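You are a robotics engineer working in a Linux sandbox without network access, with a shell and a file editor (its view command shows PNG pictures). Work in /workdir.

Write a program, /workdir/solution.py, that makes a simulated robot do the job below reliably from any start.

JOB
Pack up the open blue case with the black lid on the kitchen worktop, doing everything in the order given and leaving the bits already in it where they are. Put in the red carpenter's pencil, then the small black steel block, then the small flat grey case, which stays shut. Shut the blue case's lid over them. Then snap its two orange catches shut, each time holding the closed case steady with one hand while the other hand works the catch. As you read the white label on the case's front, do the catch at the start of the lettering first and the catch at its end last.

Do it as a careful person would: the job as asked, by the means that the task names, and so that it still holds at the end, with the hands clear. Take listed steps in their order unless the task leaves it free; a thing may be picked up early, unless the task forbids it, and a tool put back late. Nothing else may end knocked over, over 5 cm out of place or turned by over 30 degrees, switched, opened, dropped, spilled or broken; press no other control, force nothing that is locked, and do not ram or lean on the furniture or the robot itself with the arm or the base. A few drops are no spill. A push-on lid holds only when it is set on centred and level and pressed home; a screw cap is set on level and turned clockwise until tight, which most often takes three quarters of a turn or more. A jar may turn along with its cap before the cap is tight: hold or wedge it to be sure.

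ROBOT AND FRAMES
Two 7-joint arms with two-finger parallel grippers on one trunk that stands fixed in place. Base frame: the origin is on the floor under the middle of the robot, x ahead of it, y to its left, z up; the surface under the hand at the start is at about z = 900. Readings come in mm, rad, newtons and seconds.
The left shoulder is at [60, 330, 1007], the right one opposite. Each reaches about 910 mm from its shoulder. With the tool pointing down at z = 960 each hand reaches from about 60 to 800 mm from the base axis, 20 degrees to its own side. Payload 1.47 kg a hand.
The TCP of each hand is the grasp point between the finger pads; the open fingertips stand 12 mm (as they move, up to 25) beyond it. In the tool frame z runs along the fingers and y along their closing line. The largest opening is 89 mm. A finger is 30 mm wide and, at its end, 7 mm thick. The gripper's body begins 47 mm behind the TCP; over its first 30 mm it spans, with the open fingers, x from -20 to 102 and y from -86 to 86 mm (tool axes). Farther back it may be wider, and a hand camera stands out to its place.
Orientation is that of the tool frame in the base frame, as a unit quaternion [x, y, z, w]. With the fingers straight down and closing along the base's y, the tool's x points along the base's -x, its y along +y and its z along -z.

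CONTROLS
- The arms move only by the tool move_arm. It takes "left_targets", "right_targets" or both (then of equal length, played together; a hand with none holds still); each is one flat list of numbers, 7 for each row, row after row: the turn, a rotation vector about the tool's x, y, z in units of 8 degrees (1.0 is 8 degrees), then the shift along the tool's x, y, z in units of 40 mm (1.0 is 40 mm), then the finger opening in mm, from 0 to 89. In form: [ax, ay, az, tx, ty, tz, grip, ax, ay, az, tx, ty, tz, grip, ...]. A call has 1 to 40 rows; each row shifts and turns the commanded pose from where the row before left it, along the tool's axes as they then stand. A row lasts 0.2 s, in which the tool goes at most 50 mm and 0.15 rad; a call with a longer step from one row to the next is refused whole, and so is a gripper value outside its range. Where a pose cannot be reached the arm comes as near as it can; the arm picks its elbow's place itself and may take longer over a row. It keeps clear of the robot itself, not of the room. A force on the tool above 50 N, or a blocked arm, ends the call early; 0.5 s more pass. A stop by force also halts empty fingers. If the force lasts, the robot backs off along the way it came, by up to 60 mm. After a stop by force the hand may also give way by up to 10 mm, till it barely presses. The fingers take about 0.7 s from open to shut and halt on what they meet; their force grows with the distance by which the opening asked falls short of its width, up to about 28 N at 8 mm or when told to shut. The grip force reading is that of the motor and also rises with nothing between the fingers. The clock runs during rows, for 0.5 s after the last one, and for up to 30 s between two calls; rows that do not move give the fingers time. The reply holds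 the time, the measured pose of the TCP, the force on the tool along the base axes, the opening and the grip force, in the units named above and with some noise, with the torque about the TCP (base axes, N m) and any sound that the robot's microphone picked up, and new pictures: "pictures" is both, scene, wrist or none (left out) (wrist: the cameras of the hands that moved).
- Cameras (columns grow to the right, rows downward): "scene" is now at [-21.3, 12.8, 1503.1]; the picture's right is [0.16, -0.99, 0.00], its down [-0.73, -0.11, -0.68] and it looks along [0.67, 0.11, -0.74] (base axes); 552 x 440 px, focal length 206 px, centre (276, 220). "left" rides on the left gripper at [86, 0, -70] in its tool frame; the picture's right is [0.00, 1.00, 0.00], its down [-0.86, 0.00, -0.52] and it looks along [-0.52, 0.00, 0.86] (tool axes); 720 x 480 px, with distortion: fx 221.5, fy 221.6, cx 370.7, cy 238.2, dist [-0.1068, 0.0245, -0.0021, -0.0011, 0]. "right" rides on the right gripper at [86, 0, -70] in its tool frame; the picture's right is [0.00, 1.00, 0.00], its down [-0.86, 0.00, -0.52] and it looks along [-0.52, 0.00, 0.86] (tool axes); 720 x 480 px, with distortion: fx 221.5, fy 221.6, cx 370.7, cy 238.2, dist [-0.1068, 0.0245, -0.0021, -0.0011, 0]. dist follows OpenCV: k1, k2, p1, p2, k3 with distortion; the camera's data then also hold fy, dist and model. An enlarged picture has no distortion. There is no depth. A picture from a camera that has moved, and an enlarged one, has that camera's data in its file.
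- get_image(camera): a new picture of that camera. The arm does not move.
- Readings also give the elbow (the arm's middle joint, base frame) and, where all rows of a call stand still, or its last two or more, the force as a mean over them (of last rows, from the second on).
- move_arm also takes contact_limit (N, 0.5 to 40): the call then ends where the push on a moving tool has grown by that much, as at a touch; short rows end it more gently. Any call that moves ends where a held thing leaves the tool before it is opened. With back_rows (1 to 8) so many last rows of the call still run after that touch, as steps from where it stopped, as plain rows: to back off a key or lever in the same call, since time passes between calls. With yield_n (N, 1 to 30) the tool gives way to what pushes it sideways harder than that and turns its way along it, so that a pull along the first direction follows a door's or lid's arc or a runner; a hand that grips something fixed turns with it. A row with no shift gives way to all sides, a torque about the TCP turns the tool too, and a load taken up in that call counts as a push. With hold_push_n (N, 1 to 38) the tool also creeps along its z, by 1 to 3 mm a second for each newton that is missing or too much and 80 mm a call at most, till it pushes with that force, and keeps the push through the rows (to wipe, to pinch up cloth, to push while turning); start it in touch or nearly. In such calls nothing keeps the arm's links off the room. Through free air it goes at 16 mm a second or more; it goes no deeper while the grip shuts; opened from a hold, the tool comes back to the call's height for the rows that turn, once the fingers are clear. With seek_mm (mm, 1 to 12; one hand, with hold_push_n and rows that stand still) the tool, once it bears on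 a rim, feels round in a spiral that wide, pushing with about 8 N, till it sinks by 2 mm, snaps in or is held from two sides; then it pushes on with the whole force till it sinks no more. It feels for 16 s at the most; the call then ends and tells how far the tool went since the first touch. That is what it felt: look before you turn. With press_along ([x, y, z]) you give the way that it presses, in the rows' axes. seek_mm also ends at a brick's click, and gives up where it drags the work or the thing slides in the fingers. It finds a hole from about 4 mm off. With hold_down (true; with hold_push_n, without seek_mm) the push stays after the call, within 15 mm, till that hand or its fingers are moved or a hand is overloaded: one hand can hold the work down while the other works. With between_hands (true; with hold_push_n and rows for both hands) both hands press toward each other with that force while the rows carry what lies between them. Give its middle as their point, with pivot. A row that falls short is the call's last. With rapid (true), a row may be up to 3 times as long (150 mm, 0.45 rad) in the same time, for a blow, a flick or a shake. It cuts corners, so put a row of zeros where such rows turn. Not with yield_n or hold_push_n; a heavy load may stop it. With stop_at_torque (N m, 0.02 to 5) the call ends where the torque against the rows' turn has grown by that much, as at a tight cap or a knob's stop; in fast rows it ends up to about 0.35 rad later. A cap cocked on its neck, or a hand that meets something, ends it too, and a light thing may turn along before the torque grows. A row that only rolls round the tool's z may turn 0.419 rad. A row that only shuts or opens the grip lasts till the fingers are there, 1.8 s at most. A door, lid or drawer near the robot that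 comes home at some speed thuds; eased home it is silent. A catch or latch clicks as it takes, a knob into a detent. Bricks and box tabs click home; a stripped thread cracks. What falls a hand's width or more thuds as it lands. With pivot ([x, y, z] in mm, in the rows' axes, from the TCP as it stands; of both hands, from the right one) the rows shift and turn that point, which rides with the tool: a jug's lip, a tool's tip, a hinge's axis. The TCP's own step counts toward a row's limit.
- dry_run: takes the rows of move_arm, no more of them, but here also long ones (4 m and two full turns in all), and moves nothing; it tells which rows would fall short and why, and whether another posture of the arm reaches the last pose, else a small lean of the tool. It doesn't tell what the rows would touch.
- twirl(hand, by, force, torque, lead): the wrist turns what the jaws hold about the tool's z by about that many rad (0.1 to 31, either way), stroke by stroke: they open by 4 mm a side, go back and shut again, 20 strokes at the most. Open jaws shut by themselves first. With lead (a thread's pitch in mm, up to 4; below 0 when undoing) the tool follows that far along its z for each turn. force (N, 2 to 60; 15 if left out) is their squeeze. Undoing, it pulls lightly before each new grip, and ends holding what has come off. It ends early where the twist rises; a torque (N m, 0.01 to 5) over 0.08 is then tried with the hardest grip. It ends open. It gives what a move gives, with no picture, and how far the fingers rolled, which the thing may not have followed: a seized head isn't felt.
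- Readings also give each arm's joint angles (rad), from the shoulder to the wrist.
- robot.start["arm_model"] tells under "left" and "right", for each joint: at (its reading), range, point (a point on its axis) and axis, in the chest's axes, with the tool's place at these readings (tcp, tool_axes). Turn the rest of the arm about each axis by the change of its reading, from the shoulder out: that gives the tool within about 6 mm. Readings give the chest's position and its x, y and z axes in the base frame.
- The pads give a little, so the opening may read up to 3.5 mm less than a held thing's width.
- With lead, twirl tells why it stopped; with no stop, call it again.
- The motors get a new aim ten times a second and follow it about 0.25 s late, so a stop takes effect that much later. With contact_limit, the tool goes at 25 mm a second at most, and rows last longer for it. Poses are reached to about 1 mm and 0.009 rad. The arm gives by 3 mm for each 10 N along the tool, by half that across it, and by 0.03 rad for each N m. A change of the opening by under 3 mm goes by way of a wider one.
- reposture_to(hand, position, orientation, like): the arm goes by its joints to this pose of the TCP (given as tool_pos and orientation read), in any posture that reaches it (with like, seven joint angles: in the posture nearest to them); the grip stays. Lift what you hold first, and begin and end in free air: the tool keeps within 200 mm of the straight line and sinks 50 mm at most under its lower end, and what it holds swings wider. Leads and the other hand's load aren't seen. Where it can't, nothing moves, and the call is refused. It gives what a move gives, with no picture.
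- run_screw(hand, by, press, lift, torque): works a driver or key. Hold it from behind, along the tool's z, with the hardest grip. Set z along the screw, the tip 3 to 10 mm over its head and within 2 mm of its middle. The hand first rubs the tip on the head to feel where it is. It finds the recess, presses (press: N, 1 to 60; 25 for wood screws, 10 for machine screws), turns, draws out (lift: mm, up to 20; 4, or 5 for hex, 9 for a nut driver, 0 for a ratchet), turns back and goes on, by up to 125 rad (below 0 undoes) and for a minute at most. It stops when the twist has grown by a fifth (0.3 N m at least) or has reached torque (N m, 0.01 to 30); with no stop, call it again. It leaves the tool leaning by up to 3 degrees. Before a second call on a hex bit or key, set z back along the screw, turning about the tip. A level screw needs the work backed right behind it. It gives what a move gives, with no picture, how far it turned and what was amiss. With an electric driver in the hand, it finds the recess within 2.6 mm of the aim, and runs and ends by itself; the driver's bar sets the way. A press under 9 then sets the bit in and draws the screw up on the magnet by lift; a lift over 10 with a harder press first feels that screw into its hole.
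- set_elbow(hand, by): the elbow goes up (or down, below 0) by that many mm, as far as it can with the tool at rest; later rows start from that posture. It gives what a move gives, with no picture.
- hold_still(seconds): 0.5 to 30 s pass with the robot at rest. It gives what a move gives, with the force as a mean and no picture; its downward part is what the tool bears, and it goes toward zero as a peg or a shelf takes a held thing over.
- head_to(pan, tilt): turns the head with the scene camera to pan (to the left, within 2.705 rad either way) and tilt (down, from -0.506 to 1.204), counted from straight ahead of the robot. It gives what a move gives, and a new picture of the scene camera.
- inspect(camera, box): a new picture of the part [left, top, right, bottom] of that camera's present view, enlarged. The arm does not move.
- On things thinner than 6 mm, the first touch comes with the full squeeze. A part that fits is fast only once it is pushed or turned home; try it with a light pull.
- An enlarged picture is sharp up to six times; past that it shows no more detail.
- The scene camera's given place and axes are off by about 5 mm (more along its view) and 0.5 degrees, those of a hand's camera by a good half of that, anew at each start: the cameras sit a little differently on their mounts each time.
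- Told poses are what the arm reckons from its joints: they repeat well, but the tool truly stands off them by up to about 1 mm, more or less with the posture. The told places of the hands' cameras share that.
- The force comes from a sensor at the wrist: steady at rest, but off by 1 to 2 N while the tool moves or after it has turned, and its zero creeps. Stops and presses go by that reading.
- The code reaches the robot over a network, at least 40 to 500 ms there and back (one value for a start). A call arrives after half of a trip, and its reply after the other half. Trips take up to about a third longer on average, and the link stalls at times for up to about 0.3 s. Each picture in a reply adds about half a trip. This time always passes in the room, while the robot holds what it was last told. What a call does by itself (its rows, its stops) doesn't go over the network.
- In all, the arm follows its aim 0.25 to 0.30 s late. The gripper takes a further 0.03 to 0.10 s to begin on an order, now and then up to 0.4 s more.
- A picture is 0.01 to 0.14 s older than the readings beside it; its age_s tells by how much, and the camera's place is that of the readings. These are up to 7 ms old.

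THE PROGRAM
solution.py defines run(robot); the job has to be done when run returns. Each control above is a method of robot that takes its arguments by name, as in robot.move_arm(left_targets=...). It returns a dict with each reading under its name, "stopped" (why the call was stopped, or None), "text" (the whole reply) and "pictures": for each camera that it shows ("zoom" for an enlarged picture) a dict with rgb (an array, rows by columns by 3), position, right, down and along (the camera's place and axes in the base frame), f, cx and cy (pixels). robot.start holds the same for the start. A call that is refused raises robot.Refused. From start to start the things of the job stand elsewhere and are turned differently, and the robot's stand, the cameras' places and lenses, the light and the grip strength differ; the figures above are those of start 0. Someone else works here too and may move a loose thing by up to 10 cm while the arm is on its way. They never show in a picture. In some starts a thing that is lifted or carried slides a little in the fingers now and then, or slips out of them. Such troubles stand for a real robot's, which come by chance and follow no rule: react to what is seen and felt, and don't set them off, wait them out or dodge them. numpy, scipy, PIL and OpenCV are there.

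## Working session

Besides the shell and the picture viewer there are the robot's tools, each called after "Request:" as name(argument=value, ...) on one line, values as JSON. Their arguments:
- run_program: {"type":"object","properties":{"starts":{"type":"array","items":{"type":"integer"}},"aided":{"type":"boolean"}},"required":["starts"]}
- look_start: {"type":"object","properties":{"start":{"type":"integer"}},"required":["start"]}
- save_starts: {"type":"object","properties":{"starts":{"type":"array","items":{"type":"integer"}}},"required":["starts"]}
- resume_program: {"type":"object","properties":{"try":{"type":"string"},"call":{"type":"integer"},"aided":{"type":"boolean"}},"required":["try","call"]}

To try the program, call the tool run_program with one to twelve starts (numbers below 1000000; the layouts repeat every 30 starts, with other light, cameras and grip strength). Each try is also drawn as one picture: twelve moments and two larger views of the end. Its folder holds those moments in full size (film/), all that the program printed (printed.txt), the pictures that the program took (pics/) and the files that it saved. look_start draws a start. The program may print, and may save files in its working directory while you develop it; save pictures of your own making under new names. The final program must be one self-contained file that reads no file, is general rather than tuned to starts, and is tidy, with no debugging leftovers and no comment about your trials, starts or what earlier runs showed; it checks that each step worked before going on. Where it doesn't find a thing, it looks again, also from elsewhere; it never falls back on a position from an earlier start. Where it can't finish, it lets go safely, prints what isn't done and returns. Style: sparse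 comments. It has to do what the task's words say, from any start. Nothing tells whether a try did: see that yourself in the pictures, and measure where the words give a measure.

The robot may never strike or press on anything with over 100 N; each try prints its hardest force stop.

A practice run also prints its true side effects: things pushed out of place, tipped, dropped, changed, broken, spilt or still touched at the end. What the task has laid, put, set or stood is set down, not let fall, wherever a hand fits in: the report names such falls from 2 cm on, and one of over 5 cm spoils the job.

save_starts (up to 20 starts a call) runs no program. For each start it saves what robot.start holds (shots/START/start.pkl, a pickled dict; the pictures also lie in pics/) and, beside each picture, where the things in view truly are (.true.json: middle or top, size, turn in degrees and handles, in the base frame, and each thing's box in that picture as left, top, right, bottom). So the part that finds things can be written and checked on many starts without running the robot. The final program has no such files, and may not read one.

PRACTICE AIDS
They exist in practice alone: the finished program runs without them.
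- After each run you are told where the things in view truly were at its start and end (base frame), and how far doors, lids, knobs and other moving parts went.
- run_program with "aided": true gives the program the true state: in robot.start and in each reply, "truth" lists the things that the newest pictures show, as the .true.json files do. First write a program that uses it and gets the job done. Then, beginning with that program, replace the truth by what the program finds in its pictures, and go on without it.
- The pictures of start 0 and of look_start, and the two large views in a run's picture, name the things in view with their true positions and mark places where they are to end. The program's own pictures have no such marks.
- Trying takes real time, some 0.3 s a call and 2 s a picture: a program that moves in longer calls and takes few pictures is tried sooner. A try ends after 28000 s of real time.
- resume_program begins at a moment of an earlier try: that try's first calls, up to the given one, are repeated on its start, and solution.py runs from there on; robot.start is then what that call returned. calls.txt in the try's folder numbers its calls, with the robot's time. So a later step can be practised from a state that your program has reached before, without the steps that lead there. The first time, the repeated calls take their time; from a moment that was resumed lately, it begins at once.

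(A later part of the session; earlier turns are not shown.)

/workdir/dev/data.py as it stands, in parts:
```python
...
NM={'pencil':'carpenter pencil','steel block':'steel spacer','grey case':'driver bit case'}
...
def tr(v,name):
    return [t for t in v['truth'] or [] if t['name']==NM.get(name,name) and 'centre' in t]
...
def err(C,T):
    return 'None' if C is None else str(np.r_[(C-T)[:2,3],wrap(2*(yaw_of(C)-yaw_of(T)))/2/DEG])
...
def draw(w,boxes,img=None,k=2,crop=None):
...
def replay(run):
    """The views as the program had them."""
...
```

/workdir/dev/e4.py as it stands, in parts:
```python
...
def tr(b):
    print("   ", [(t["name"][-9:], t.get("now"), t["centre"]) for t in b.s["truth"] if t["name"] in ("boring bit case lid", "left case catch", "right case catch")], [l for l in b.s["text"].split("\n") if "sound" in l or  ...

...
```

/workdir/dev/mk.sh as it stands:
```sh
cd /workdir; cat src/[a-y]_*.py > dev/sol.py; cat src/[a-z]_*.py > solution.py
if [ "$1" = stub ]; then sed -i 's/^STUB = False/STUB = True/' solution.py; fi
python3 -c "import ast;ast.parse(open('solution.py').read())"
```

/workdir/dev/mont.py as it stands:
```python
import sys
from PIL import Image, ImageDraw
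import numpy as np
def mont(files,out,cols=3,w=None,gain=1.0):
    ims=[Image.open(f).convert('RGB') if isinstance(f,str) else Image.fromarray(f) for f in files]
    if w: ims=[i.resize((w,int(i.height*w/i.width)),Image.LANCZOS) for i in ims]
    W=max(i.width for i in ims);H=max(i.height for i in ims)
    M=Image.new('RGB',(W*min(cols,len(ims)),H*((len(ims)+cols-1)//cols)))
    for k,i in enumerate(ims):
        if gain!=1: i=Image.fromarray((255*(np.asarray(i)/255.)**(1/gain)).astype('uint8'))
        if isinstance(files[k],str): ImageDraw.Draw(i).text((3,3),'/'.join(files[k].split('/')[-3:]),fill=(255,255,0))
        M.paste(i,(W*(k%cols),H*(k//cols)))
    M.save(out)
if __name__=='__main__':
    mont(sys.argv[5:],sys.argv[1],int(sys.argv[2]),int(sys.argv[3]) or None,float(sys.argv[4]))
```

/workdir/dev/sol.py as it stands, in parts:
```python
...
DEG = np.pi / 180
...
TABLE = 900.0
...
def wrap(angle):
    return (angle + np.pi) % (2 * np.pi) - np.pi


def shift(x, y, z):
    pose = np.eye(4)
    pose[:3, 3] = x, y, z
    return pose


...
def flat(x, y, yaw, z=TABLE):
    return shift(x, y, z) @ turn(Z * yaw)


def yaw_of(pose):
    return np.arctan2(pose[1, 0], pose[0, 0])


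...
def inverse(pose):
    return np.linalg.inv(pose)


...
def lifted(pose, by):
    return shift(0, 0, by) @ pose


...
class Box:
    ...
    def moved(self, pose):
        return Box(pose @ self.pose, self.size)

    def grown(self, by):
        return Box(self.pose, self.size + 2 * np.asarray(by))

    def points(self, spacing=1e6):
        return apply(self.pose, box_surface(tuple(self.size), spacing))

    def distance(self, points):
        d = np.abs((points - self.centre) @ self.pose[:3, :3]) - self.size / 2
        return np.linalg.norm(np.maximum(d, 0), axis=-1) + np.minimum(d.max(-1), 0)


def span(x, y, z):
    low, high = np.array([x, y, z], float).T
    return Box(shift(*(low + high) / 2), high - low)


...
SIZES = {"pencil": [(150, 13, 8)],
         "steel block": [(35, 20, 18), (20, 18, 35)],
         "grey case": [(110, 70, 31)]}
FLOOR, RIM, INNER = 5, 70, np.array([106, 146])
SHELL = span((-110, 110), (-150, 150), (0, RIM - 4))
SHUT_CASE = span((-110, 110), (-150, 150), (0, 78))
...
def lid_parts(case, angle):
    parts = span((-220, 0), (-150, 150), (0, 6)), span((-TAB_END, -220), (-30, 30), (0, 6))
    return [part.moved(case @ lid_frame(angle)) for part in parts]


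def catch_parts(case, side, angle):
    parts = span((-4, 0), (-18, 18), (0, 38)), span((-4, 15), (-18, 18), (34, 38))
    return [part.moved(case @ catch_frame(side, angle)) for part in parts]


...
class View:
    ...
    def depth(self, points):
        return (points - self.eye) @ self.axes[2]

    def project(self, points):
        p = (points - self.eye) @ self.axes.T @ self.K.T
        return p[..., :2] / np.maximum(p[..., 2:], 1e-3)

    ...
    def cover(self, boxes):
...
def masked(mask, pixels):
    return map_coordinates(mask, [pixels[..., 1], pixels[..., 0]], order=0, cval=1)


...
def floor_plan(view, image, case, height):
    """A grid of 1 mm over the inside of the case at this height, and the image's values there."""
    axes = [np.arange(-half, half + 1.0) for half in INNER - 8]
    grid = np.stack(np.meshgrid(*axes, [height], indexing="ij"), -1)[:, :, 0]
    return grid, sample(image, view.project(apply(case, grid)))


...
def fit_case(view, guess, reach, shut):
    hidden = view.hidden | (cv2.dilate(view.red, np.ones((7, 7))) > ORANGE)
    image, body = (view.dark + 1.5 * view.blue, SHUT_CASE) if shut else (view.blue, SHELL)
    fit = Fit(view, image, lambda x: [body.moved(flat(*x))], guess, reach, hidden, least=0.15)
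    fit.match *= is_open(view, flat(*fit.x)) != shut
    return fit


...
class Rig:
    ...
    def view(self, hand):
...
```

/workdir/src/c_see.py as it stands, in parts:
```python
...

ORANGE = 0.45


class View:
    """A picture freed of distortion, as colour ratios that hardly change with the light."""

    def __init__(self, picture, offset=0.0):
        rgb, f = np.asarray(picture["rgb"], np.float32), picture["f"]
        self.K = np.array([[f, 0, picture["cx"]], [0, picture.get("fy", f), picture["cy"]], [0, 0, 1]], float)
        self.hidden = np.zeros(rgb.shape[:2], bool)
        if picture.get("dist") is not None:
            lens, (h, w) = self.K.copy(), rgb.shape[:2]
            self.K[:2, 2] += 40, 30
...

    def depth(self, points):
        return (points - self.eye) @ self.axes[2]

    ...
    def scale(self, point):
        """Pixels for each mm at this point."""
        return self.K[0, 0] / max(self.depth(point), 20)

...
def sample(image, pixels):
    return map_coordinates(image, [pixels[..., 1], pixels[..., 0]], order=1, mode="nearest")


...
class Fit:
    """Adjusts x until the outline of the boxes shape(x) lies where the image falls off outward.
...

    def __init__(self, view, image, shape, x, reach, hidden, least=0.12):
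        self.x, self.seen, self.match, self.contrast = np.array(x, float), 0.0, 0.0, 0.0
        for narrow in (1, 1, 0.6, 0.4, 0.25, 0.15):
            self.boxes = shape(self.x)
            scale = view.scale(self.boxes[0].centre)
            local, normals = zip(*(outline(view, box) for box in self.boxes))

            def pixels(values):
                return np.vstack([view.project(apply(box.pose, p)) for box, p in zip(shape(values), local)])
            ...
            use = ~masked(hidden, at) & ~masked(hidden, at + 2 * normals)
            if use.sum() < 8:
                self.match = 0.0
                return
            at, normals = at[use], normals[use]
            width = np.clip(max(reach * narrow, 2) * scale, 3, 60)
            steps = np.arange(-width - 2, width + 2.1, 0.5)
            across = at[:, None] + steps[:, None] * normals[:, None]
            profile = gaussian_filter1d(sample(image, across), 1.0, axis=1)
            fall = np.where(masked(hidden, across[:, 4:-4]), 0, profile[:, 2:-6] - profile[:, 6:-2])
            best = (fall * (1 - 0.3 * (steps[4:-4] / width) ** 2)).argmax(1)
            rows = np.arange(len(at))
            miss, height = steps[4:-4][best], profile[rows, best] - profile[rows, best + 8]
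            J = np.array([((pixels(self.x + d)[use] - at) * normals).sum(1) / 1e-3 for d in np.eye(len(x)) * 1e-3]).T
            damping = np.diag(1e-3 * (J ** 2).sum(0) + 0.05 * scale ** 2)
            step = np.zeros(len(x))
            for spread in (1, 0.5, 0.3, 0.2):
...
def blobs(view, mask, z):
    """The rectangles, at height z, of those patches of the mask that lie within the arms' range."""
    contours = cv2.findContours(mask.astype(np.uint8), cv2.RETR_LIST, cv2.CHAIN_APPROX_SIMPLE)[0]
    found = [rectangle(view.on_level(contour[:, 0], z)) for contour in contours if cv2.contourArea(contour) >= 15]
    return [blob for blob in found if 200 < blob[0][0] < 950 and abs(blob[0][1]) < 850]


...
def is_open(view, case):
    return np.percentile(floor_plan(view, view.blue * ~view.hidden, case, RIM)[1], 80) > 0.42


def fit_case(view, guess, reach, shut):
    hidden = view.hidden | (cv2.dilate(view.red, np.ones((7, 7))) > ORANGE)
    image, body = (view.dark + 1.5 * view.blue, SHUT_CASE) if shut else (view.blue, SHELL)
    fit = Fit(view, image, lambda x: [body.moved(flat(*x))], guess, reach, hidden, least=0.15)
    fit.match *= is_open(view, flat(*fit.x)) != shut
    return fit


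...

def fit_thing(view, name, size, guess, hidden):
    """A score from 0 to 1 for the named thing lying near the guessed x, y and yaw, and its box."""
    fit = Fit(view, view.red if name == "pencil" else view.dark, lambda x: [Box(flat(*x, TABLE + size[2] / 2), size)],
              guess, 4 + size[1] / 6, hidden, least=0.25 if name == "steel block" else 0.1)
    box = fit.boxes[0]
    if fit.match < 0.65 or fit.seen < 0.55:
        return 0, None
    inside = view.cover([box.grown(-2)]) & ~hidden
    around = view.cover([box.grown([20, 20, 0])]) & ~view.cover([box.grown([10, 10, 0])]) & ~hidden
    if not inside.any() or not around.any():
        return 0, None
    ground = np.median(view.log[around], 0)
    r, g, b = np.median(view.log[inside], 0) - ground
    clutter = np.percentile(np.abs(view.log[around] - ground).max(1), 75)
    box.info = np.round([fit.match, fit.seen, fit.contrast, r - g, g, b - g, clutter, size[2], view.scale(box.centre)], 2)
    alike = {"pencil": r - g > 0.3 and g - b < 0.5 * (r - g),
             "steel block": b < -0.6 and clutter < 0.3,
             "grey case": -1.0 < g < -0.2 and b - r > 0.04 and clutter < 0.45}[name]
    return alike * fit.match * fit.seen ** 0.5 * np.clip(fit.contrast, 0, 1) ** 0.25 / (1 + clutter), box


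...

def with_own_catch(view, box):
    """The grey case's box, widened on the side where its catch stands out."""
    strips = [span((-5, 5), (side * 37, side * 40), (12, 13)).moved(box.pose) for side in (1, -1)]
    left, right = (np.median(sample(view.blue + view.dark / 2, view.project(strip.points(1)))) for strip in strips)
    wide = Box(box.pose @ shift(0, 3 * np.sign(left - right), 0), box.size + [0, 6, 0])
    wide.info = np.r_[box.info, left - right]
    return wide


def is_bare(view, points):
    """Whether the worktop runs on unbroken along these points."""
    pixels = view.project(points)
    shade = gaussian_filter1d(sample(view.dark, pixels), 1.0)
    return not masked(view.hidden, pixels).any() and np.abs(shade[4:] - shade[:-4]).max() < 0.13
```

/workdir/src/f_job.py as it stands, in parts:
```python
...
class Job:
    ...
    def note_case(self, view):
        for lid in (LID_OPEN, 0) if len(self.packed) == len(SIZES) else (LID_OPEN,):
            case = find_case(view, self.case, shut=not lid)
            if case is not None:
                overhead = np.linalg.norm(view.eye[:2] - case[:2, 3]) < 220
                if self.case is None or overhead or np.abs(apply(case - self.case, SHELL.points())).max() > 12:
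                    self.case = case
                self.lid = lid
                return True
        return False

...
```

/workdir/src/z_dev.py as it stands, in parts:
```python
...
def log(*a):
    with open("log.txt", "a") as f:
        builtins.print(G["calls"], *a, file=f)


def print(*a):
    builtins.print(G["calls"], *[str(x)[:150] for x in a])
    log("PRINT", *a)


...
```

```bash
cd /workdir/dev; cat > f3.py <<'E'
import pickle,numpy as np
np.set_printoptions(precision=2,suppress=True,linewidth=200)
R=pickle.load(open('rows.pkl','rb'))
print('err match seen contr r-g g b-g clut | gr-g gg gb-g | h scale grad x y')
for i,call,m,vis,d,c in R:
    e,ma,se,co,rg,g,bg,cl,Grg,Gg,Gbg,h,sc,gr,x,y=c.T
    ok=(ma>.65)&(se>.55)&(abs(Grg)<.09)&(abs(Gbg)<.16)&(Gg>-1.1)
    if m=='steel block': ok&=(g<-.45)&(bg-rg>-.02)&(cl<.3)
    if m=='grey case': ok&=(g<-.3)&(g>-.9)&(bg-rg>.06)&(cl<.4)
    S=ok*ma*se**.5*np.clip(co,0,1)**.25/(1+cl)
    f=S*(e>60)
    if f.any(): print('F',i[:11],call,m[:3],round(f.max(),2),c[f.argmax()])
    if vis>.9 and d<600 and (S*(e<15)).max(initial=0)<.55 and (e<15).any(): k=np.argmax((e<15)*(S+.1*ma)); print('T',i[:11],call,m[:3],round(S[k],2),c[k])
E
python3 f3.py | sed 's/  */ /g'
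```

```text
err match seen contr r-g g b-g clut | gr-g gg gb-g | h scale grad x y
F 011_start15 4 ste 0.6 [764.57 0.82 1. 0.52 0.01 -0.63 0.01 0.16 -0.04 -0.11 0.04 18. 0.64 0.03 538.93 541.31]
F 011_start15 30 ste 0.7 [842.57 0.97 1. 0.7 0.03 -0.49 0.01 0.26 -0.02 -0.31 -0.03 35. 1.62 0.02 545.45 619.06]
F 011_start15 36 ste 0.52 [520. 0.96 0.59 0.58 -0.37 -0.98 -0.01 0.24 -0.01 0.49 0.1 18. 0.68 0.12 236.11 228.98]
F 011_start15 38 gre 0.38 [804.73 0.76 0.7 0.31 -0.17 -0.62 0.08 0.26 0.04 0.21 0. 31. 1.09 0.02 665.08 462.41]
F 011_start15 41 ste 0.65 [824.83 0.88 1. 0.69 0.02 -0.68 0.01 0.23 -0.02 0.41 0.07 35. 0.83 0.11 599.78 596.15]
F 011_start15 44 ste 0.79 [865.64 0.99 1. 0.98 0.03 -0.54 0.02 0.25 -0. -0.41 -0.06 35. 1.53 0.01 563.25 640.94]
F 011_start15 52 ste 0.73 [892.41 0.98 1. 0.83 0.02 -0.46 0.02 0.28 -0.01 0.09 0.03 35. 1.53 0.01 619.12 661.73]
F 011_start15 58 ste 0.62 [899.37 0.88 1. 0.6 0.04 -0.46 0.02 0.24 -0.01 -0.08 -0.01 35. 1.5 0.01 592.53 672.07]
F 011_start15 63 ste 0.43 [581.67 0.66 1. 0.53 0. -0.82 0.06 0.3 -0.04 0.07 0.06 18. 0.8 0.1 251.44 306.23]
F 011_start15 69 gre 0.44 [ 195.55 0.8 0.57 0.67 -0.05 -0.74 0.08 0.24 -0.02 0.31 0.02 31. 1.13 0.01 213.65 -386.24]
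F 011_start16 20 ste 0.56 [652.97 0.79 1. 0.6 0.02 -0.47 0.03 0.25 -0.05 0.72 0.04 18. 0.81 0.02 632.65 556.97]
T 011_start16 62 gre 0.48 [ 2.09 0.77 1. 0.26 -0.07 -0.61 0.1 0.14 0.02 -0.58 -0.07 31. 1.19 0.02 653.44 -232.51]
F 011_start22 34 ste 0.49 [ 262.85 0.72 0.55 1.31 -0.05 -1.2 0.1 0.1 0. 0.17 0. 18. 0.81 0.02 255.53 -264.21]
F 011_start22 46 ste 0.5 [ 274.79 0.76 0.66 0.63 -0.11 -0.47 0.16 0.1 0.01 0.18 -0.01 18. 0.81 0.01 253.88 -277.51]
T 011_start22 57 ste 0.0 [ 9.86 0.59 1. 0.21 -0.02 -1.57 0.09 0.17 -0. 0.14 0.06 18. 0.81 0.03 410.42 -39.76]
T 011_start22 60 gre 0.53 [ 2.69 0.81 1. 0.32 -0.06 -0.58 0.09 0.15 -0.01 -0.04 0.05 31. 0.83 0.04 638.67 -203.74]
F 011_start22 69 ste 0.49 [445.91 0.86 0.72 0.52 -0.01 -1.23 0.01 0.27 -0.05 0.34 0.12 35. 0.84 0.11 357.71 395.39]
F 011_start22 82 ste 0.37 [490.93 0.75 0.55 0.27 -0.08 -0.57 -0.07 0.09 -0.03 0.28 0.08 35. 0.84 0.01 520.55 429.13]
T 011_start22 82 ste 0.0 [ 10.34 0.52 1. 0.2 -0.05 -1.54 0.09 0.17 -0. 0.14 0.05 18. 0.81 0.03 410.98 -39.56]
T 011_start22 85 gre 0.51 [ 2.68 0.78 1. 0.32 -0.06 -0.58 0.09 0.15 -0.01 -0.04 0.05 31. 0.82 0.04 638.67 -203.76]
F 011_start22 94 ste 0.49 [447.73 0.82 0.84 0.51 -0. -1.11 0.05 0.28 -0.07 0.37 0.11 18. 0.81 0.11 349.85 396.32]
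F 011_start22 107 ste 0.42 [491.02 0.8 0.6 0.29 -0.06 -0.59 -0.07 0.1 -0.04 0.29 0.09 35. 0.84 0.01 520.21 429.31]
T 011_start22 107 ste 0.0 [ 10.68 0.6 1. 0.23 -0.04 -1.55 0.06 0.17 -0. 0.14 0.07 18. 0.81 0.02 411.2 -39.3 ]
T 011_start22 110 gre 0.51 [ 2.41 0.79 1. 0.31 -0.06 -0.58 0.09 0.15 -0. -0.05 0.05 31. 0.83 0.04 638.4 -203.87]
F 011_start22 119 ste 0.45 [447.53 0.77 0.76 0.51 0. -1.11 0.03 0.26 -0.05 0.35 0.11 18. 0.81 0.1 349.95 396.13]
F 011_start22 125 ste 0.54 [668.42 0.72 1. 0.61 0.02 -0.45 0.01 0.19 -0.01 0.13 0.06 35. 0.84 0.03 674.86 563.53]
T 011_start23 44 gre 0.41 [ 4.84 0.74 0.86 0.26 -0.07 -0.53 0.11 0.18 -0. -0.06 0.04 31. 0.83 0.02 453.56 -200.62]
F 011_start23 44 ste 0.41 [ 223.38 0.66 0.55 1.05 -0.03 -1.83 -0.04 0.19 -0. 0.13 0.04 18. 0.81 0.21 308.72 -104.86]
F 011_start28 4 ste 0.52 [1078.64 0.75 1. 0.49 0.03 -0.51 0.02 0.2 -0.06 -0.26 0.01 35. 0.66 0.03 590.88 572.82]
F 011_start28 6 ste 0.47 [ 278.01 0.74 0.8 0.66 -0.01 -1. 0. 0.26 -0.02 0.11 0.07 18. 0.65 0.18 355.51 -305.37]
T 011_start28 51 gre 0.45 [ 1.53 0.75 0.88 0.28 -0.06 -0.64 0.11 0.13 0.01 0.17 -0.03 31. 1.71 0.01 638.57 -522.46]
F 011_start28 51 ste 0.42 [ 191.64 0.67 0.74 0.8 -0.49 -0.77 0.07 0.29 -0.01 0.47 0. 18. 0.8 0.07 357.38 -502.48]
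T 011_start8/ 6 gre 0.53 [ 2.26 0.85 1. 0.25 -0.05 -0.52 0.1 0.13 -0.01 -0.18 0.02 31. 0.66 0.03 532.7 -372.85]
T 011_start8/ 37 gre 0.45 [ 4.5 0.82 0.84 0.24 -0.03 -0.6 0.07 0.16 0.01 0.1 0.03 31. 0.82 0.03 536.44 -375.74]
T 011_start8/ 46 gre 0.53 [ 1.92 0.83 0.86 0.38 -0.05 -0.68 0.1 0.15 -0.01 -0.14 -0. 31. 1.47 0.01 530.25 -374.22]
F 011_start8/ 105 gre 0.32 [ 320.61 0.7 0.64 0.35 -0.06 -0.44 0.02 0.33 0.04 0.2 -0.1 31. 1.11 0.04 212.33 -350.5 ]
T 010_start2/ 6 gre 0.44 [ 2.15 0.73 0.91 0.31 -0.07 -0.57 0.11 0.17 -0.04 -0.12 0.02 31. 0.65 0.07 600.98 -181.09]
T 010_start2/ 50 gre 0.38 [ 2.78 0.78 0.84 0.24 -0.06 -0.5 0.1 0.31 0. -0.05 -0.01 31. 1.23 0.03 601.6 -180.73]
T 010_start9/ 8 pen 0.0 [ 0.76 0.56 1. 0.61 0.8 -1. -0.06 0.08 -0. 0.39 0.03 8. 0.84 0.02 568. 266.3 ]
F 010_start9/ 31 gre 0.35 [ 345.44 0.67 0.79 0.39 -0.04 -0.75 0.06 0.37 0.04 0.33 -0.05 31. 0.82 0.07 311.36 -375.86]
T 010_start9/ 50 gre 0.54 [ 1.68 0.84 1. 0.35 -0.07 -0.63 0.11 0.19 0. -0.62 -0.06 31. 1.22 0.01 655.58 -332.58]
F 009_start0/ 10 ste 0.41 [703.23 0.67 0.73 0.61 -0.12 -0.55 0. 0.22 -0.03 -0.52 -0.02 35. 1.79 0.03 510.02 431.36]
```

```bash
cd /workdir/dev; cat > w1.py <<'E'
import sys
from data import *
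PLAN=np.stack(np.meshgrid(np.arange(200,1000,4.),np.arange(-900,900,4.),[TABLE],indexing='ij'),-1)[:,:,0]
def bare(view,case,known,hidden):
    px=view.project(PLAN)
    near=(np.linalg.norm(PLAN-view.eye,axis=-1)<2*(view.eye[2]-TABLE))&(view.depth(PLAN)>20)
    plan=cv2.remap(view.log,*np.moveaxis(px.astype(np.float32),-1,0),cv2.INTER_LINEAR)
    plan=cv2.GaussianBlur(plan,(0,0),.7)
    step=cv2.morphologyEx(plan,cv2.MORPH_GRADIENT,np.ones((3,3))).max(-1)
    smooth=(step<TH)&near&~masked(hidden,px)
    core=cv2.erode(smooth.astype(np.uint8),np.ones((5,5)))
    lab=cv2.connectedComponents(core,connectivity=4)[1]
    seed=known|(span((-60,110),(-200,200),(-1,1)).moved(case).distance(PLAN)<0)
    cnt=np.bincount(lab[seed],minlength=lab.max()+1); cnt[0]=0
    return cv2.dilate((cnt>20)[lab].astype(np.uint8),np.ones((5,5)))>0,plan,smooth
TH=float(sys.argv[1])
ims=[]
for r in sys.argv[2:]:
  known=np.zeros(PLAN.shape[:2],bool); k=0
  for v,w in (replay if '011_' in r else prepared)(r):
    C=v['C']
    if v['held'] or len(v['packed'])==3 or v['tool'][2,3]>1250 or C is None or v['tool'][2,3]<1050: continue
    hid=w.hidden|w.cover([b.grown(3) for b in [SHELL.moved(C)]+lid_parts(C,95*DEG)+catch_parts(C,'left',.78)+catch_parts(C,'right',.78)])
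    m,plan,sm=bare(w,C,known,hid); known|=m; k+=1
    im=np.exp(plan)-6; im=np.clip(im*110/np.median(im[sm]),0,255)
    im[m]=im[m]*.6+[0,90,0]; im[sm&~m]=im[sm&~m]*.6+[90,0,0]
    if k<3: ims.append(im[::-1,::-1].astype(np.uint8))
  ims.append(np.dstack([known[::-1,::-1].astype(np.uint8)*200+30]*3))
mont(ims,'m.png',3)
E
python3 w1.py 0.12 ../runs/011_* ../runs/010_start9
```

```text
(no output)
```

View /workdir/dev/m.png

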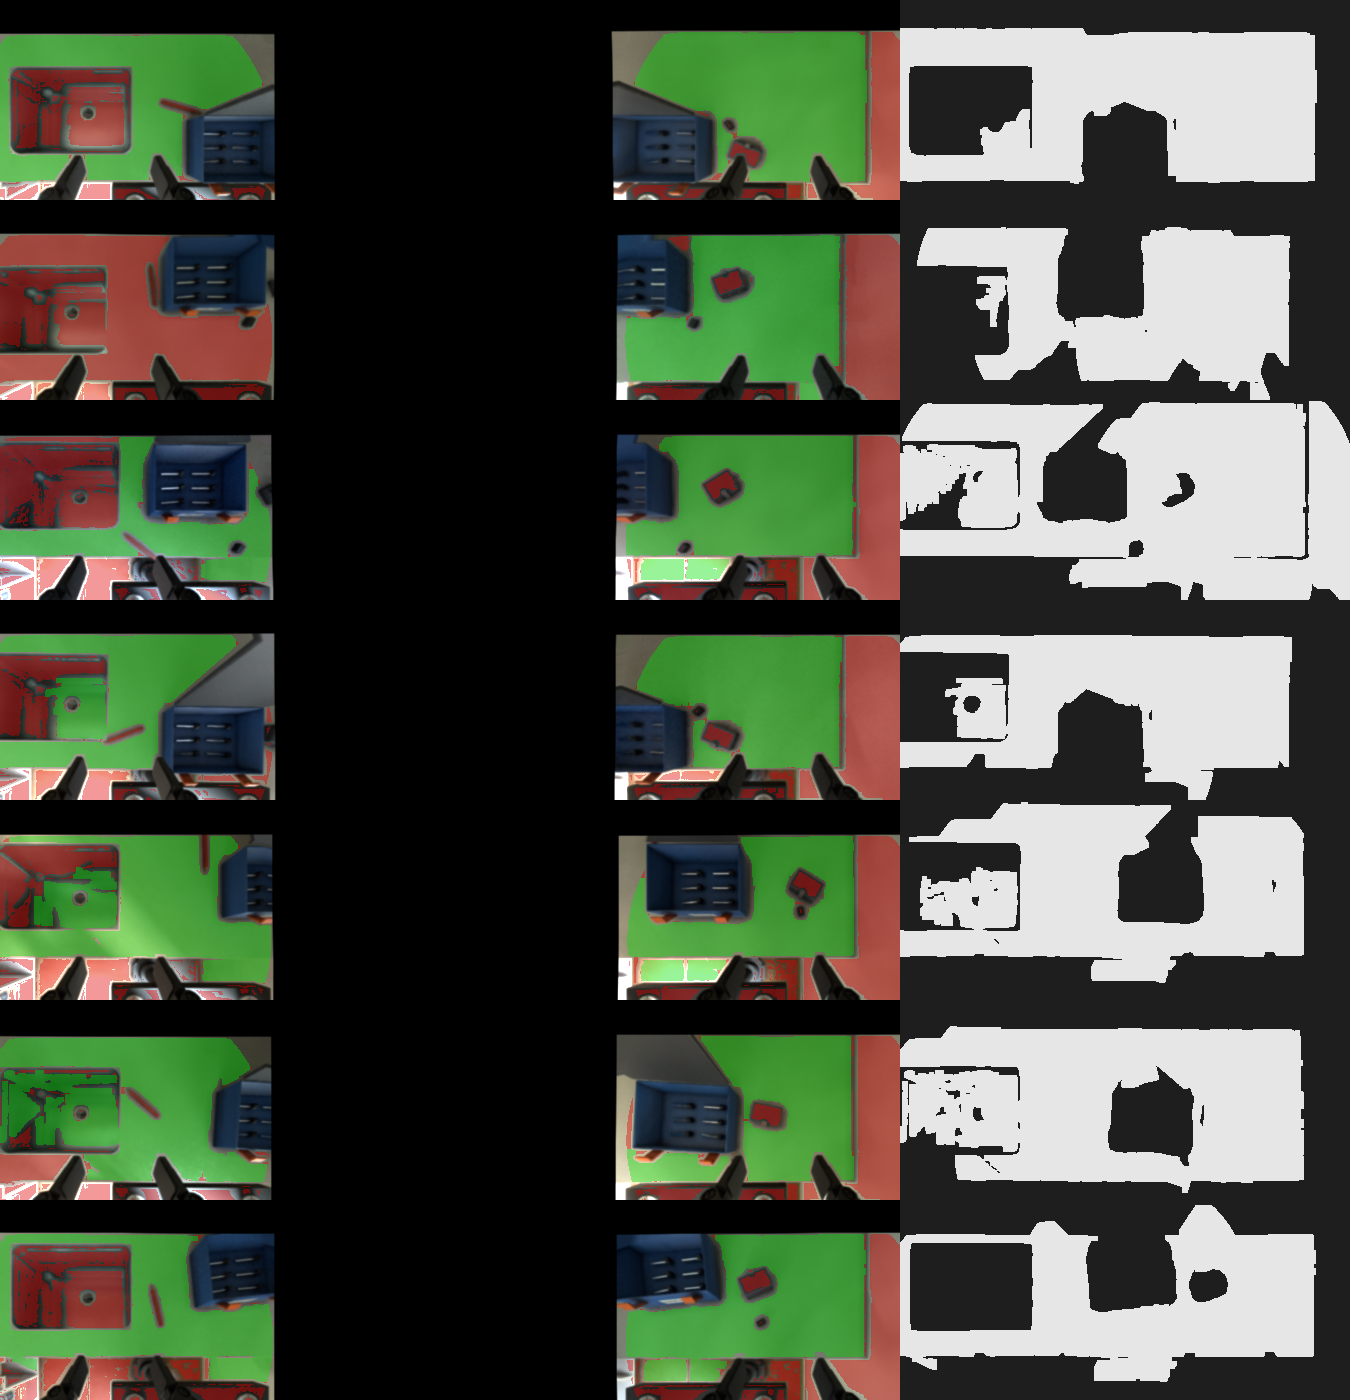

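```bash
cd /workdir && python3 - <<'E'
def cut(a,b,new):
    global s
    i=s.index(a);j=s.index(b,i)
    s=s[:i]+new+s[j:]
p='src/c_see.py';s=open(p).read()
cut('    """A picture freed of','    def depth(','''    """A hand camera's picture freed of distortion, as colour ratios balanced on the gripper's housing at its foot."""

    def __init__(self, picture, offset=0.0):
        rgb = np.asarray(picture["rgb"], np.float32)
        h, w = rgb.shape[:2]
        white = np.median(rgb[-h // 10:, 2 * w // 5:3 * w // 5], (0, 1)) + 1
        lens = np.array([[picture["f"], 0, picture["cx"]], [0, picture["fy"], picture["cy"]], [0, 0, 1]], float)
        self.K = lens + np.outer([40, 30, 0], Z)
        u, v = cv2.initUndistortRectifyMap(lens, np.array(picture["dist"], float), None, self.K,
                                           (w + 80, h + 60), cv2.CV_32FC1)
        rgb = cv2.remap(rgb * white.mean() / white, u, v, cv2.INTER_LINEAR, borderMode=cv2.BORDER_REPLICATE)
        self.hidden = (u < 1) | (v < 1) | (u > w - 2) | (v > h - 2)
        self.eye = np.array(picture["position"], float) + offset
        self.axes = np.array([picture["right"], picture["down"], picture["along"]], float)
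        self.log = np.log(cv2.GaussianBlur(rgb, (0, 0), 0.8) + 6)
        r, g, b = np.moveaxis(self.log, -1, 0)
        self.dark, self.blue, self.red = -(r + g + b) / 3, b - r, r - g

''')
cut('def fit_thing(','def with_own_catch','''def fit_thing(view, image, name, size, guess, hidden):
    """A score from 0 to 1 for the named thing lying near the guessed x, y and yaw, and its box."""
    fit = Fit(view, image, lambda x: [Box(flat(*x, TABLE + size[2] / 2), size)], guess, 4 + size[1] / 6, hidden)
    box = fit.boxes[0]
    if fit.match < 0.65 or fit.seen < 0.55:
        return 0, box
    inside = view.cover([box.grown(-2)]) & ~hidden
    around = view.cover([box.grown([22, 22, 0])]) & ~view.cover([box.grown([8, 8, 0])]) & ~hidden
    if not inside.any() or not around.any():
        return 0, box
    ground = np.median(view.log[around], 0)
    r, g, b = np.median(view.log[inside], 0) - ground
    clutter = np.percentile(np.abs(view.log[around] - ground).max(1), 75)
    box.info = np.round([fit.match, fit.seen, fit.contrast, r - g, g, b - g, clutter, size[2], view.scale(box.centre)], 2)
    alike = {"pencil": r - g > 0.3 and g - b < 0.5 * (r - g),
             "steel block": g < -0.35 and b - r > -0.02 and clutter < 0.4,
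             "grey case": -1.0 < g < -0.2 and b - r > 0.05 and clutter < 0.45}[name] and np.ptp(ground) < 0.25
    return alike * fit.match * fit.seen ** 0.5 * np.clip(fit.contrast, 0, 1) ** 0.25 / (1 + clutter), box


def sightings(view, name, hidden, last):
    """Boxes on the worktop that may be the named thing, the likeliest first."""
    image = view.red if name == "pencil" else view.dark + MIX * view.blue
    smooth = cv2.GaussianBlur(image, (0, 0), 0.8)
    cuts = (0.3, 0.45, 0.6) if name == "pencil" else np.arange(*np.percentile(smooth, [10, 99.99]), 0.1)
    guesses, tried = [(size, [*last.centre[:2], yaw_of(last.pose)]) for size in SIZES[name] if last], []
    for cut, size in itertools.product(cuts, SIZES[name]):
        for middle, length, width, yaw in blobs(view, (smooth > cut) & ~hidden, TABLE + 0.7 * size[2]):
            slack = 10 + size[2] * np.linalg.norm(middle - view.eye[:2]) / (view.eye[2] - TABLE)
            key = np.r_[middle, length, size[2], 20 * np.cos(2 * yaw), 20 * np.sin(2 * yaw)]
            if not (0.55 * size[0] < length < 1.2 * size[0] + slack and 0.55 * size[1] < width < 1.1 * size[1] + slack) \\
                    or any(np.abs(key - earlier).max() < 6 for earlier in tried):
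                continue
            tried.append(key)
            short = (size[0] - length) / 2
            starts = [(0, 0)] if name == "pencil" else [(0, 0), (0, 0.7), (0, -0.7), (0, np.pi / 2)]
            for along, spin in starts + [(short, 0), (-short, 0)] * int(abs(short) > 5):
                guesses.append((size, [*middle + along * np.array([np.cos(yaw), np.sin(yaw)]), yaw + spin]))
    fits = sorted((fit_thing(view, image, name, *guess, hidden) for guess in guesses), key=lambda fit: -fit[0])
    sightings.info = [score for score, _ in fits]
    return [with_own_catch(view, box) if name == "grey case" else box for score, box in fits if score > 0.35]


''')
s=s.replace("ORANGE = 0.45","ORANGE = 0.45\nMIX = 1.0").replace("hidden, least=0.12):","hidden, least=0.15):").replace("guess, reach, hidden, least=0.15)","guess, reach, hidden)")
open(p,'w').write(s)
E
sh dev/mk.sh; cd dev; cat > f1.py <<'E'
import sys,sol
from data import *
from multiprocessing import Pool
def work(r):
  rows=[];T={}
  for v,w in (replay if int(r.split('/')[-1][:3])>10 else prepared)(r):
    for n in NM:
        t=tr(v,n)
        if t: T[n]=flat(*t[0]['centre'][:2],t[0]['yaw']*DEG)@shift(-10*(n=='pencil'),-3*(n=='grey case'),0)
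    C=v['C']
    if v['held'] or len(v['packed'])==3 or v['tool'][2,3]>1250 or C is None: continue
    hid=w.hidden|w.cover([b.grown(3) for b in [SHELL.moved(C)]+lid_parts(C,95*DEG)+catch_parts(C,'left',.78)+catch_parts(C,'right',.78)])
    for n in reversed(NM):
        if n in v['packed'] or n not in T: continue
        tb=Box(lifted(T[n],SIZES[n][0][2]/2),SIZES[n][0])
        vis=1-masked(hid,w.project(tb.points(8))).mean(); d=np.linalg.norm(tb.centre-w.eye)
        if vis>.6:
            l=v.get('loose',{}).get(n)
            F=sightings(w,n,hid,l and Box(*l))
            E=[np.r_[(inverse(T[n])@b.pose)[:2,3],wrap(2*(yaw_of(b.pose)-yaw_of(T[n])))/2/DEG] for b in F]
            k=[i for i,e in enumerate(E) if np.hypot(*e[:2])<20]
            rows.append((v['id'][:11],v['call'],n,vis,d,k and (k[0],sightings.info[k[0]],E[k[0]],F[k[0]].info)))
        hid=hid|w.cover([tb.grown(4)])
  return rows
if __name__=='__main__':
  np.set_printoptions(precision=2)
  for sol.MIX in map(float,sys.argv[1].split(',')):
    with Pool(2) as p: R=sum(p.map(work,sys.argv[2:],1),[])
    pickle.dump(R,open('rows.pkl','wb')); print('MIX',sol.MIX)
    for n in NM:
      for near in (True,False):
        Q=[r for r in R if r[2]==n and (r[4]<260)==near]; H=[r[5] for r in Q if r[5]]
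        e=np.abs([h[2] for h in H])
        print(n[:3],'near' if near else 'far',len(H),'/',len(Q),'notfirst',sum(h[0]>0 for h in H),'score',np.percentile([h[1] for h in H],[0,10,50]),'err med',np.median(e,0),'max',e.max(0),[(r[0],r[1],round(r[3],1)) for r in Q if not r[5] and near])
E
export OMP_NUM_THREADS=1; time python3 f1.py 0,1,2 ../runs/011_* ../runs/010_start{2,9} ../runs/009_start0
```

```text
MIX 0.0
pen near 9 / 9 notfirst 0 score [0.62 0.66 0.76] err med [1.02 0.81 0.46] max [3.33 1.46 0.98] []
pen far 16 / 18 notfirst 0 score [0.54 0.64 0.78] err med [1.55 1.05 0.59] max [8.39 6.03 1.84] []
ste near 15 / 15 notfirst 0 score [0.59 0.61 0.77] err med [0.56 0.45 1.02] max [ 1.21  1.82 15.54] []
ste far 45 / 51 notfirst 0 score [0.39 0.65 0.78] err med [1.47 2.53 2.61] max [ 7.27  4.76 39.05] []
gre near 13 / 14 notfirst 0 score [0.42 0.49 0.55] err med [1.5  1.5  0.48] max [2.56 5.38 2.66] [('010_start2/', 50, np.float64(1.0))]
gre far 67 / 68 notfirst 0 score [0.37 0.45 0.58] err med [1.41 2.4  0.37] max [ 5.58 10.17  4.48] []
MIX 1.0
pen near 9 / 9 notfirst 0 score [0.62 0.66 0.76] err med [1.02 0.81 0.46] max [3.33 1.46 0.98] []
pen far 16 / 18 notfirst 0 score [0.54 0.64 0.78] err med [1.55 1.05 0.59] max [8.39 6.03 1.84] []
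ste near 15 / 15 notfirst 0 score [0.63 0.68 0.78] err med [0.62 0.53 0.86] max [6.26 1.84 4.2 ] []
ste far 48 / 51 notfirst 0 score [0.47 0.66 0.8 ] err med [1.6  2.59 3.8 ] max [ 7.01  8.48 31.23] []
gre near 14 / 14 notfirst 0 score [0.45 0.52 0.62] err med [1.5  1.41 0.49] max [2.66 6.44 1.23] []
gre far 67 / 68 notfirst 0 score [0.44 0.52 0.63] err med [1.5  2.38 0.44] max [ 5.63 10.01  4.43] []
MIX 2.0
pen near 9 / 9 notfirst 0 score [0.62 0.66 0.76] err med [1.02 0.81 0.46] max [3.33 1.46 0.98] []
pen far 16 / 18 notfirst 0 score [0.54 0.64 0.78] err med [1.55 1.05 0.59] max [8.39 6.03 1.84] []
ste near 15 / 15 notfirst 0 score [0.66 0.69 0.79] err med [0.58 0.3  1.  ] max [6.24 1.78 2.02] []
ste far 48 / 51 notfirst 0 score [0.43 0.67 0.79] err med [1.69 2.41 3.16] max [ 7.15  6.04 37.03] []
gre near 13 / 14 notfirst 0 score [0.6  0.62 0.66] err med [1.23 1.18 0.35] max [2.75 5.1  1.33] [('010_start2/', 50, np.float64(1.0))]
gre far 68 / 68 notfirst 0 score [0.48 0.56 0.68] err med [1.43 2.65 0.49] max [ 5.77 10.03  4.55] []
real	5m36.055s
user	10m35.520s
sys	0m3.228s
```

```bash
cd /workdir/dev; cat > v3.py <<'E'
from data import *
import sys,collections
S=collections.defaultdict(list)
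for r in sys.argv[1:]:
  for v,w in replay(r):
    C=v['C']
    if C is None or not v['w'].endswith('arrive'): continue
    t=tr(v,'boring bit case lid'); shut=bool(t) and t[0]['now']<10
    bl=np.percentile(floor_plan(w,w.blue*~w.hidden,C,RIM)[1],80)
    f=fit_case(w,[*v['case'][:2,3],yaw_of(v['case'])],10,shut)
    e=inverse(C)@flat(*f.x)
    S[v['w'].split('.')[-2],shut].append([bl,f.match,f.seen,f.contrast,*e[:2,3],yaw_of(e)/DEG])
np.set_printoptions(precision=2)
for k,a in S.items(): print(k,len(a),'blue match seen contrast ex ey eyaw'); print(np.percentile(a,[0,50,100],axis=0))
E
python3 v3.py ../runs/011_*
```

```text
('look_down', False) 35 blue match seen contrast ex ey eyaw
[[ 1.    0.62  0.89  0.61 -2.13 -2.11 -0.87]
 [ 1.09  1.    0.91  0.67  0.25  0.12 -0.18]
 [ 1.14  1.    0.93  0.74  3.21  1.88  0.16]]
('put', False) 22 blue match seen contrast ex ey eyaw
[[ 0.    0.    0.31  0.37 -2.3  -4.43 -1.02]
 [ 0.9   1.    0.47  0.62  0.21  0.58 -0.41]
 [ 1.07  1.    0.92  0.71  3.34  6.2   0.07]]
('lower_lid', False) 5 blue match seen contrast ex ey eyaw
[[ 0.93  0.76  0.68  0.45 -1.21  0.26 -0.36]
 [ 1.    1.    0.68  0.51  0.34  1.44  0.03]
 [ 1.11  1.    0.87  0.67  2.    9.21  0.36]]
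('look_down', True) 6 blue match seen contrast ex ey eyaw
[[ 0.06  0.81  0.9   0.66 -2.11 -0.93 -0.43]
 [ 0.09  0.93  0.91  0.69 -0.04 -0.38 -0.28]
 [ 0.12  0.96  0.92  0.7   1.36  1.74  0.07]]
('snap', True) 14 blue match seen contrast ex ey eyaw
[[ 0.03  0.83  0.47  0.64 -1.53 -2.23 -0.76]
 [ 0.09  0.87  0.51  0.69  0.29 -0.36 -0.11]
 [ 0.14  1.    0.56  0.75  3.05  1.24  0.18]]
```

```bash
cd /workdir && python3 - <<'E'
p='src/c_see.py';s=open(p).read()
s=s.replace("\nMIX = 1.0","").replace("view.dark + MIX * view.blue","view.inky").replace("(view.dark + 1.5 * view.blue, SHUT_CASE)","(view.inky, SHUT_CASE)")
s=s.replace("b - r, r - g\n","b - r, r - g\n        self.inky = self.dark + 1.5 * self.blue\n")
s=s.replace('''    return np.percentile(floor_plan(view, view.blue * ~view.hidden, case, RIM)[1], 80) > 0.42
''','''    return floor_plan(view, (view.blue - 0.35) * ~view.hidden, case, RIM)[1].sum() > 0
''')
open(p,'w').write(s)
p='src/f_job.py';s=open(p).read()
s=s.replace("case[:2, 3]) < 220","case[:2, 3]) < 80")
open(p,'w').write(s)
E
sh dev/mk.sh; cd dev; cat > v7.py <<'E'
from data import *
import sys
ims=[];np.set_printoptions(precision=2)
for r in sys.argv[1:]:
  for v,w in (replay if int(r.split('/')[-1][:3])>10 else prepared)(r):
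    C=v['C']
    if C is None: continue
    if v['w'].endswith('arrive') and v['lid'] and 'case' in v:
        f=fit_case(w,[*v['case'][:2,3],yaw_of(v['case'])],10,False)
        if f.match<.8: print(v['id'],v['call'],v['w'],round(f.match,2),err(flat(*f.x),C),err(v['case'],C))
    t=tr(v,'grey case')
    if t and len(v['packed'])==2 and v['w'] in('approach','take'):
        T=flat(*t[0]['centre'][:2],t[0]['yaw']*DEG)@shift(0,-3,0)
        hid=w.hidden|w.cover([b.grown(3) for b in [SHELL.moved(C)]+lid_parts(C,95*DEG)])
        l=v.get('loose',{}).get('grey case')
        F=sightings(w,'grey case',hid,l and Box(*l))
        print(v['id'],F and (err(inverse(T)@F[0].pose,np.eye(4)),F[0].info))
        c=w.project(T[:3,3]+15*Z).astype(int); ims.append(draw(w,F[:1],k=1,crop=(c[0]-170,c[1]-130,c[0]+170,c[1]+130)))
mont(ims,'m.png',5)
E
python3 v7.py ../runs/011_* ../runs/010_start{2,9} ../runs/009_start0 | sed 's/  */ /g'
```

```text
011_start15/117_right ('[-1.78 -1.65 -1.02]', array([ 0.87, 1. , 0.61, -0.07, -0.54, 0.1 , 0.17, 31. , 1.21, -0.2 ]))
011_start16/080_right 60 seen_inside.look_down.arrive 0.77 [-1.61 0.05 -0.03] [ 1.64 0.72 -0.12]
011_start16/083_right ('[-1.69 -0.54 -0.66]', array([ 0.82, 1. , 0.47, -0.08, -0.61, 0.1 , 0.14, 31. , 1.19, -0.14]))
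011_start16/091_right 69 put.arrive 0.73 [-2.3 -3.05 -0.11] [-1.61 0.05 -0.03]
011_start16/101_right 77 seen_inside.look_down.arrive 0.62 [-2.13 -0.24 0.16] [-2.3 -3.05 -0.11]
011_start16/111_right 85 shut_lid.lower_lid.arrive 0.76 [-1.21 9.21 0.36] [-1.29 -0.76 -0.14]
011_start23/085_right ('[ 2.53 -0.93 -0.67]', array([ 0.82, 1. , 0.58, -0.08, -0.6 , 0.1 , 0.19, 31. , 1.25, 0. ]))
011_start28/110_right ('[2.35 5.08 0.1 ]', array([ 0.93, 1. , 0.59, -0.07, -0.64, 0.09, 0.16, 31. , 1.27, -0.02]))
011_start8/133_right ('[2.55 4.74 0.1 ]', array([ 0.95, 1. , 0.64, -0.05, -0.61, 0.09, 0.2 , 31. , 1.23, -0.02]))
010_start2/066_right ('[-2.49 6.32 0.35]', array([ 0.92, 0.83, 0.39, -0.06, -0.49, 0.1 , 0.33, 31. , 1.23, -0.14]))
010_start9/066_right ('[-1.17 -1.02 0.09]', array([ 0.83, 1. , 0.54, -0.08, -0.63, 0.1 , 0.19, 31. , 1.22, -0.12]))
009_start0/066_right ('[-2.73 -1.2 0.54]', array([ 0.94, 1. , 0.73, -0.06, -0.64, 0.1 , 0.32, 31. , 1.29, -0.17]))
```

View /workdir/dev/m.png

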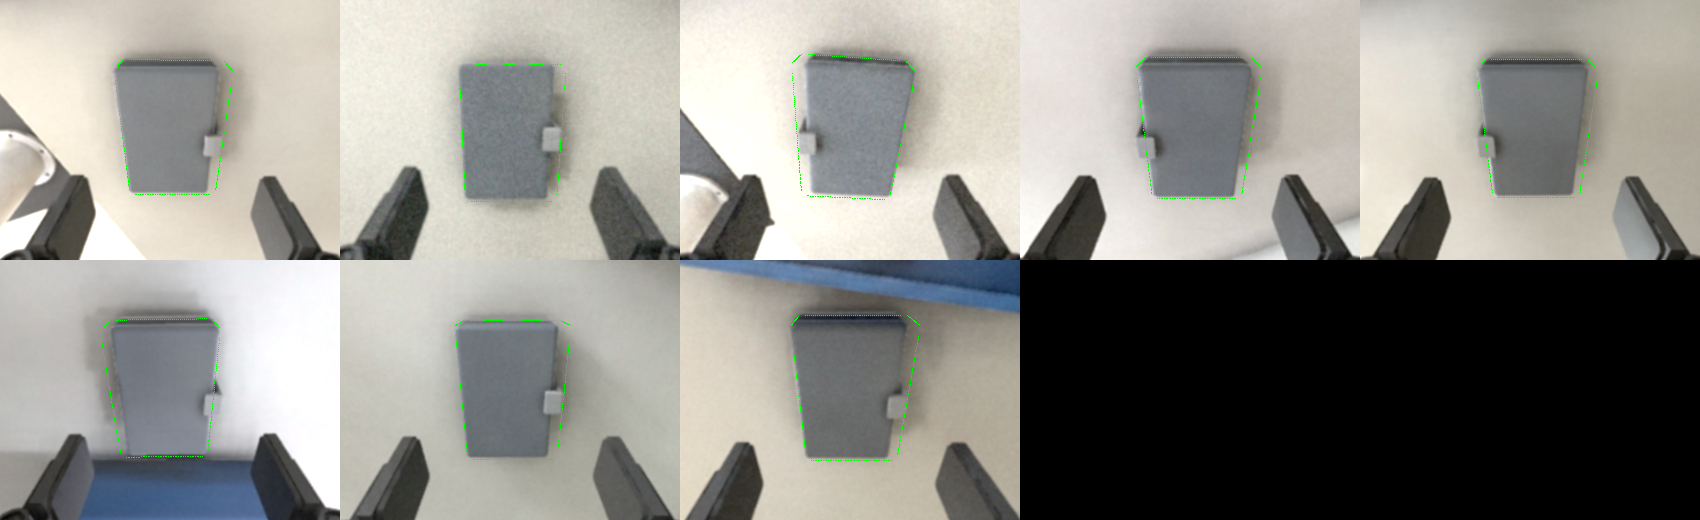

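```bash
cd /workdir && python3 - <<'E'
p='src/c_see.py';s=open(p).read()
i=s.index("    strips = [span((-5, 5)");j=s.index("    wide = Box(")
s=s[:i]+'''    def shade(x, y):
        return np.median(sample(view.dark, view.project(Box(box.pose @ shift(x, y, 17), (9, 3, 1)).points(1))))

    left, right = ((shade(-18, y) + shade(18, y)) / 2 - shade(0, y) for y in (31.5, -31.5))
'''+s[j:]
s=s.replace("widened on the side where its catch stands out.","widened on the side where its lighter catch stands out.")
s=s.replace("profile = gaussian_filter1d(sample(image, across), 1.0, axis=1)","profile = gaussian_filter(sample(image, across), (min(len(at) / 60, 2), 1))")
s=s.replace("shade = gaussian_filter1d(","shade = gaussian_filter(")
open(p,'w').write(s)
E
sed -i 's/gaussian_filter1d/gaussian_filter/' src/a_geo.py; sh dev/mk.sh; cd dev; python3 v7.py ../runs/011_* ../runs/010_start{2,9} ../runs/009_start0 | sed 's/  */ /g'; python3 - <<'E'
from data import *
ims=[]
for v,w in replay('../runs/011_start16'):
    if v['call'] in (77,85):
        f=fit_case(w,[*v['case'][:2,3],yaw_of(v['case'])],10,False)
        ims+=[draw(w,f.boxes,k=1),draw(w,f.boxes,128+100*w.blue,k=1)]; print(v['offsets'])
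mont(ims,'m.png',2)
E
```

```text
011_start15/117_right ('[-1.66 -1.74 -1.3 ]', array([ 0.94, 1. , 0.59, -0.07, -0.54, 0.1 , 0.17, 31. , 1.21, -0.52]))
011_start16/080_right 60 seen_inside.look_down.arrive 0.75 [-1.62 0.04 -0.02] [ 1.64 0.72 -0.12]
011_start16/083_right ('[-1.87 -0.5 -0.69]', array([ 0.83, 1. , 0.45, -0.08, -0.61, 0.1 , 0.14, 31. , 1.19, -0.54]))
011_start16/091_right 69 put.arrive 0.74 [-2.33 -3.05 -0.13] [-1.61 0.05 -0.03]
011_start16/101_right 77 seen_inside.look_down.arrive 0.71 [-2.17 -0.35 0.16] [-2.3 -3.05 -0.11]
011_start16/111_right 85 shut_lid.lower_lid.arrive 0.69 [-1.34 9.34 0.36] [-1.29 -0.76 -0.14]
011_start23/085_right ('[ 2.58 -0.97 -0.61]', array([ 0.85, 1. , 0.56, -0.08, -0.6 , 0.1 , 0.19, 31. , 1.25, 0.13]))
011_start28/110_right ('[ 2.43 -1.04 0.17]', array([ 0.89, 1. , 0.58, -0.07, -0.64, 0.09, 0.17, 31. , 1.27, 0.18]))
011_start8/096_right 73 put.arrive 0.79 [-2.11 -4.12 -0.62] [ 1.14 2.68 -0.38]
011_start8/133_right ('[ 2.6 -1.33 0.18]', array([ 0.92, 1. , 0.61, -0.05, -0.61, 0.09, 0.2 , 31. , 1.23, 0.26]))
010_start2/066_right ('[-2.58 2.23 -0.85]', array([ 0.67, 0.83, 0.37, -0.06, -0.49, 0.09, 0.31, 31. , 1.23, 0.29]))
010_start9/066_right ('[-0.95 -1.06 0.59]', array([ 0.93, 1. , 0.45, -0.08, -0.63, 0.1 , 0.19, 31. , 1.22, -0.56]))
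009_start0/066_right ('[-2.76 -1.3 0.5 ]', array([ 0.95, 1. , 0.73, -0.06, -0.64, 0.1 , 0.31, 31. , 1.29, -0.46]))
[array([ 0.5, -2.3, -0.8]), array([-0.5, -1.9,  0.2]), array([-0.9, -1.2,  0.6]), array([-0.2, -2.3, -1.7])]
[array([ 0.5, -2.3, -0.8]), array([-0.5, -1.9,  0.2]), array([-0.9, -1.2,  0.6]), array([-0.2, -2.3, -1.7]), array([ 0.8, -2.1, -0.9]), array([ 0.2, -2.3, -1.9]), array([ 0.3, -2.4, -2.4]), array([ 0.7, -2.1, -0.5])]
```

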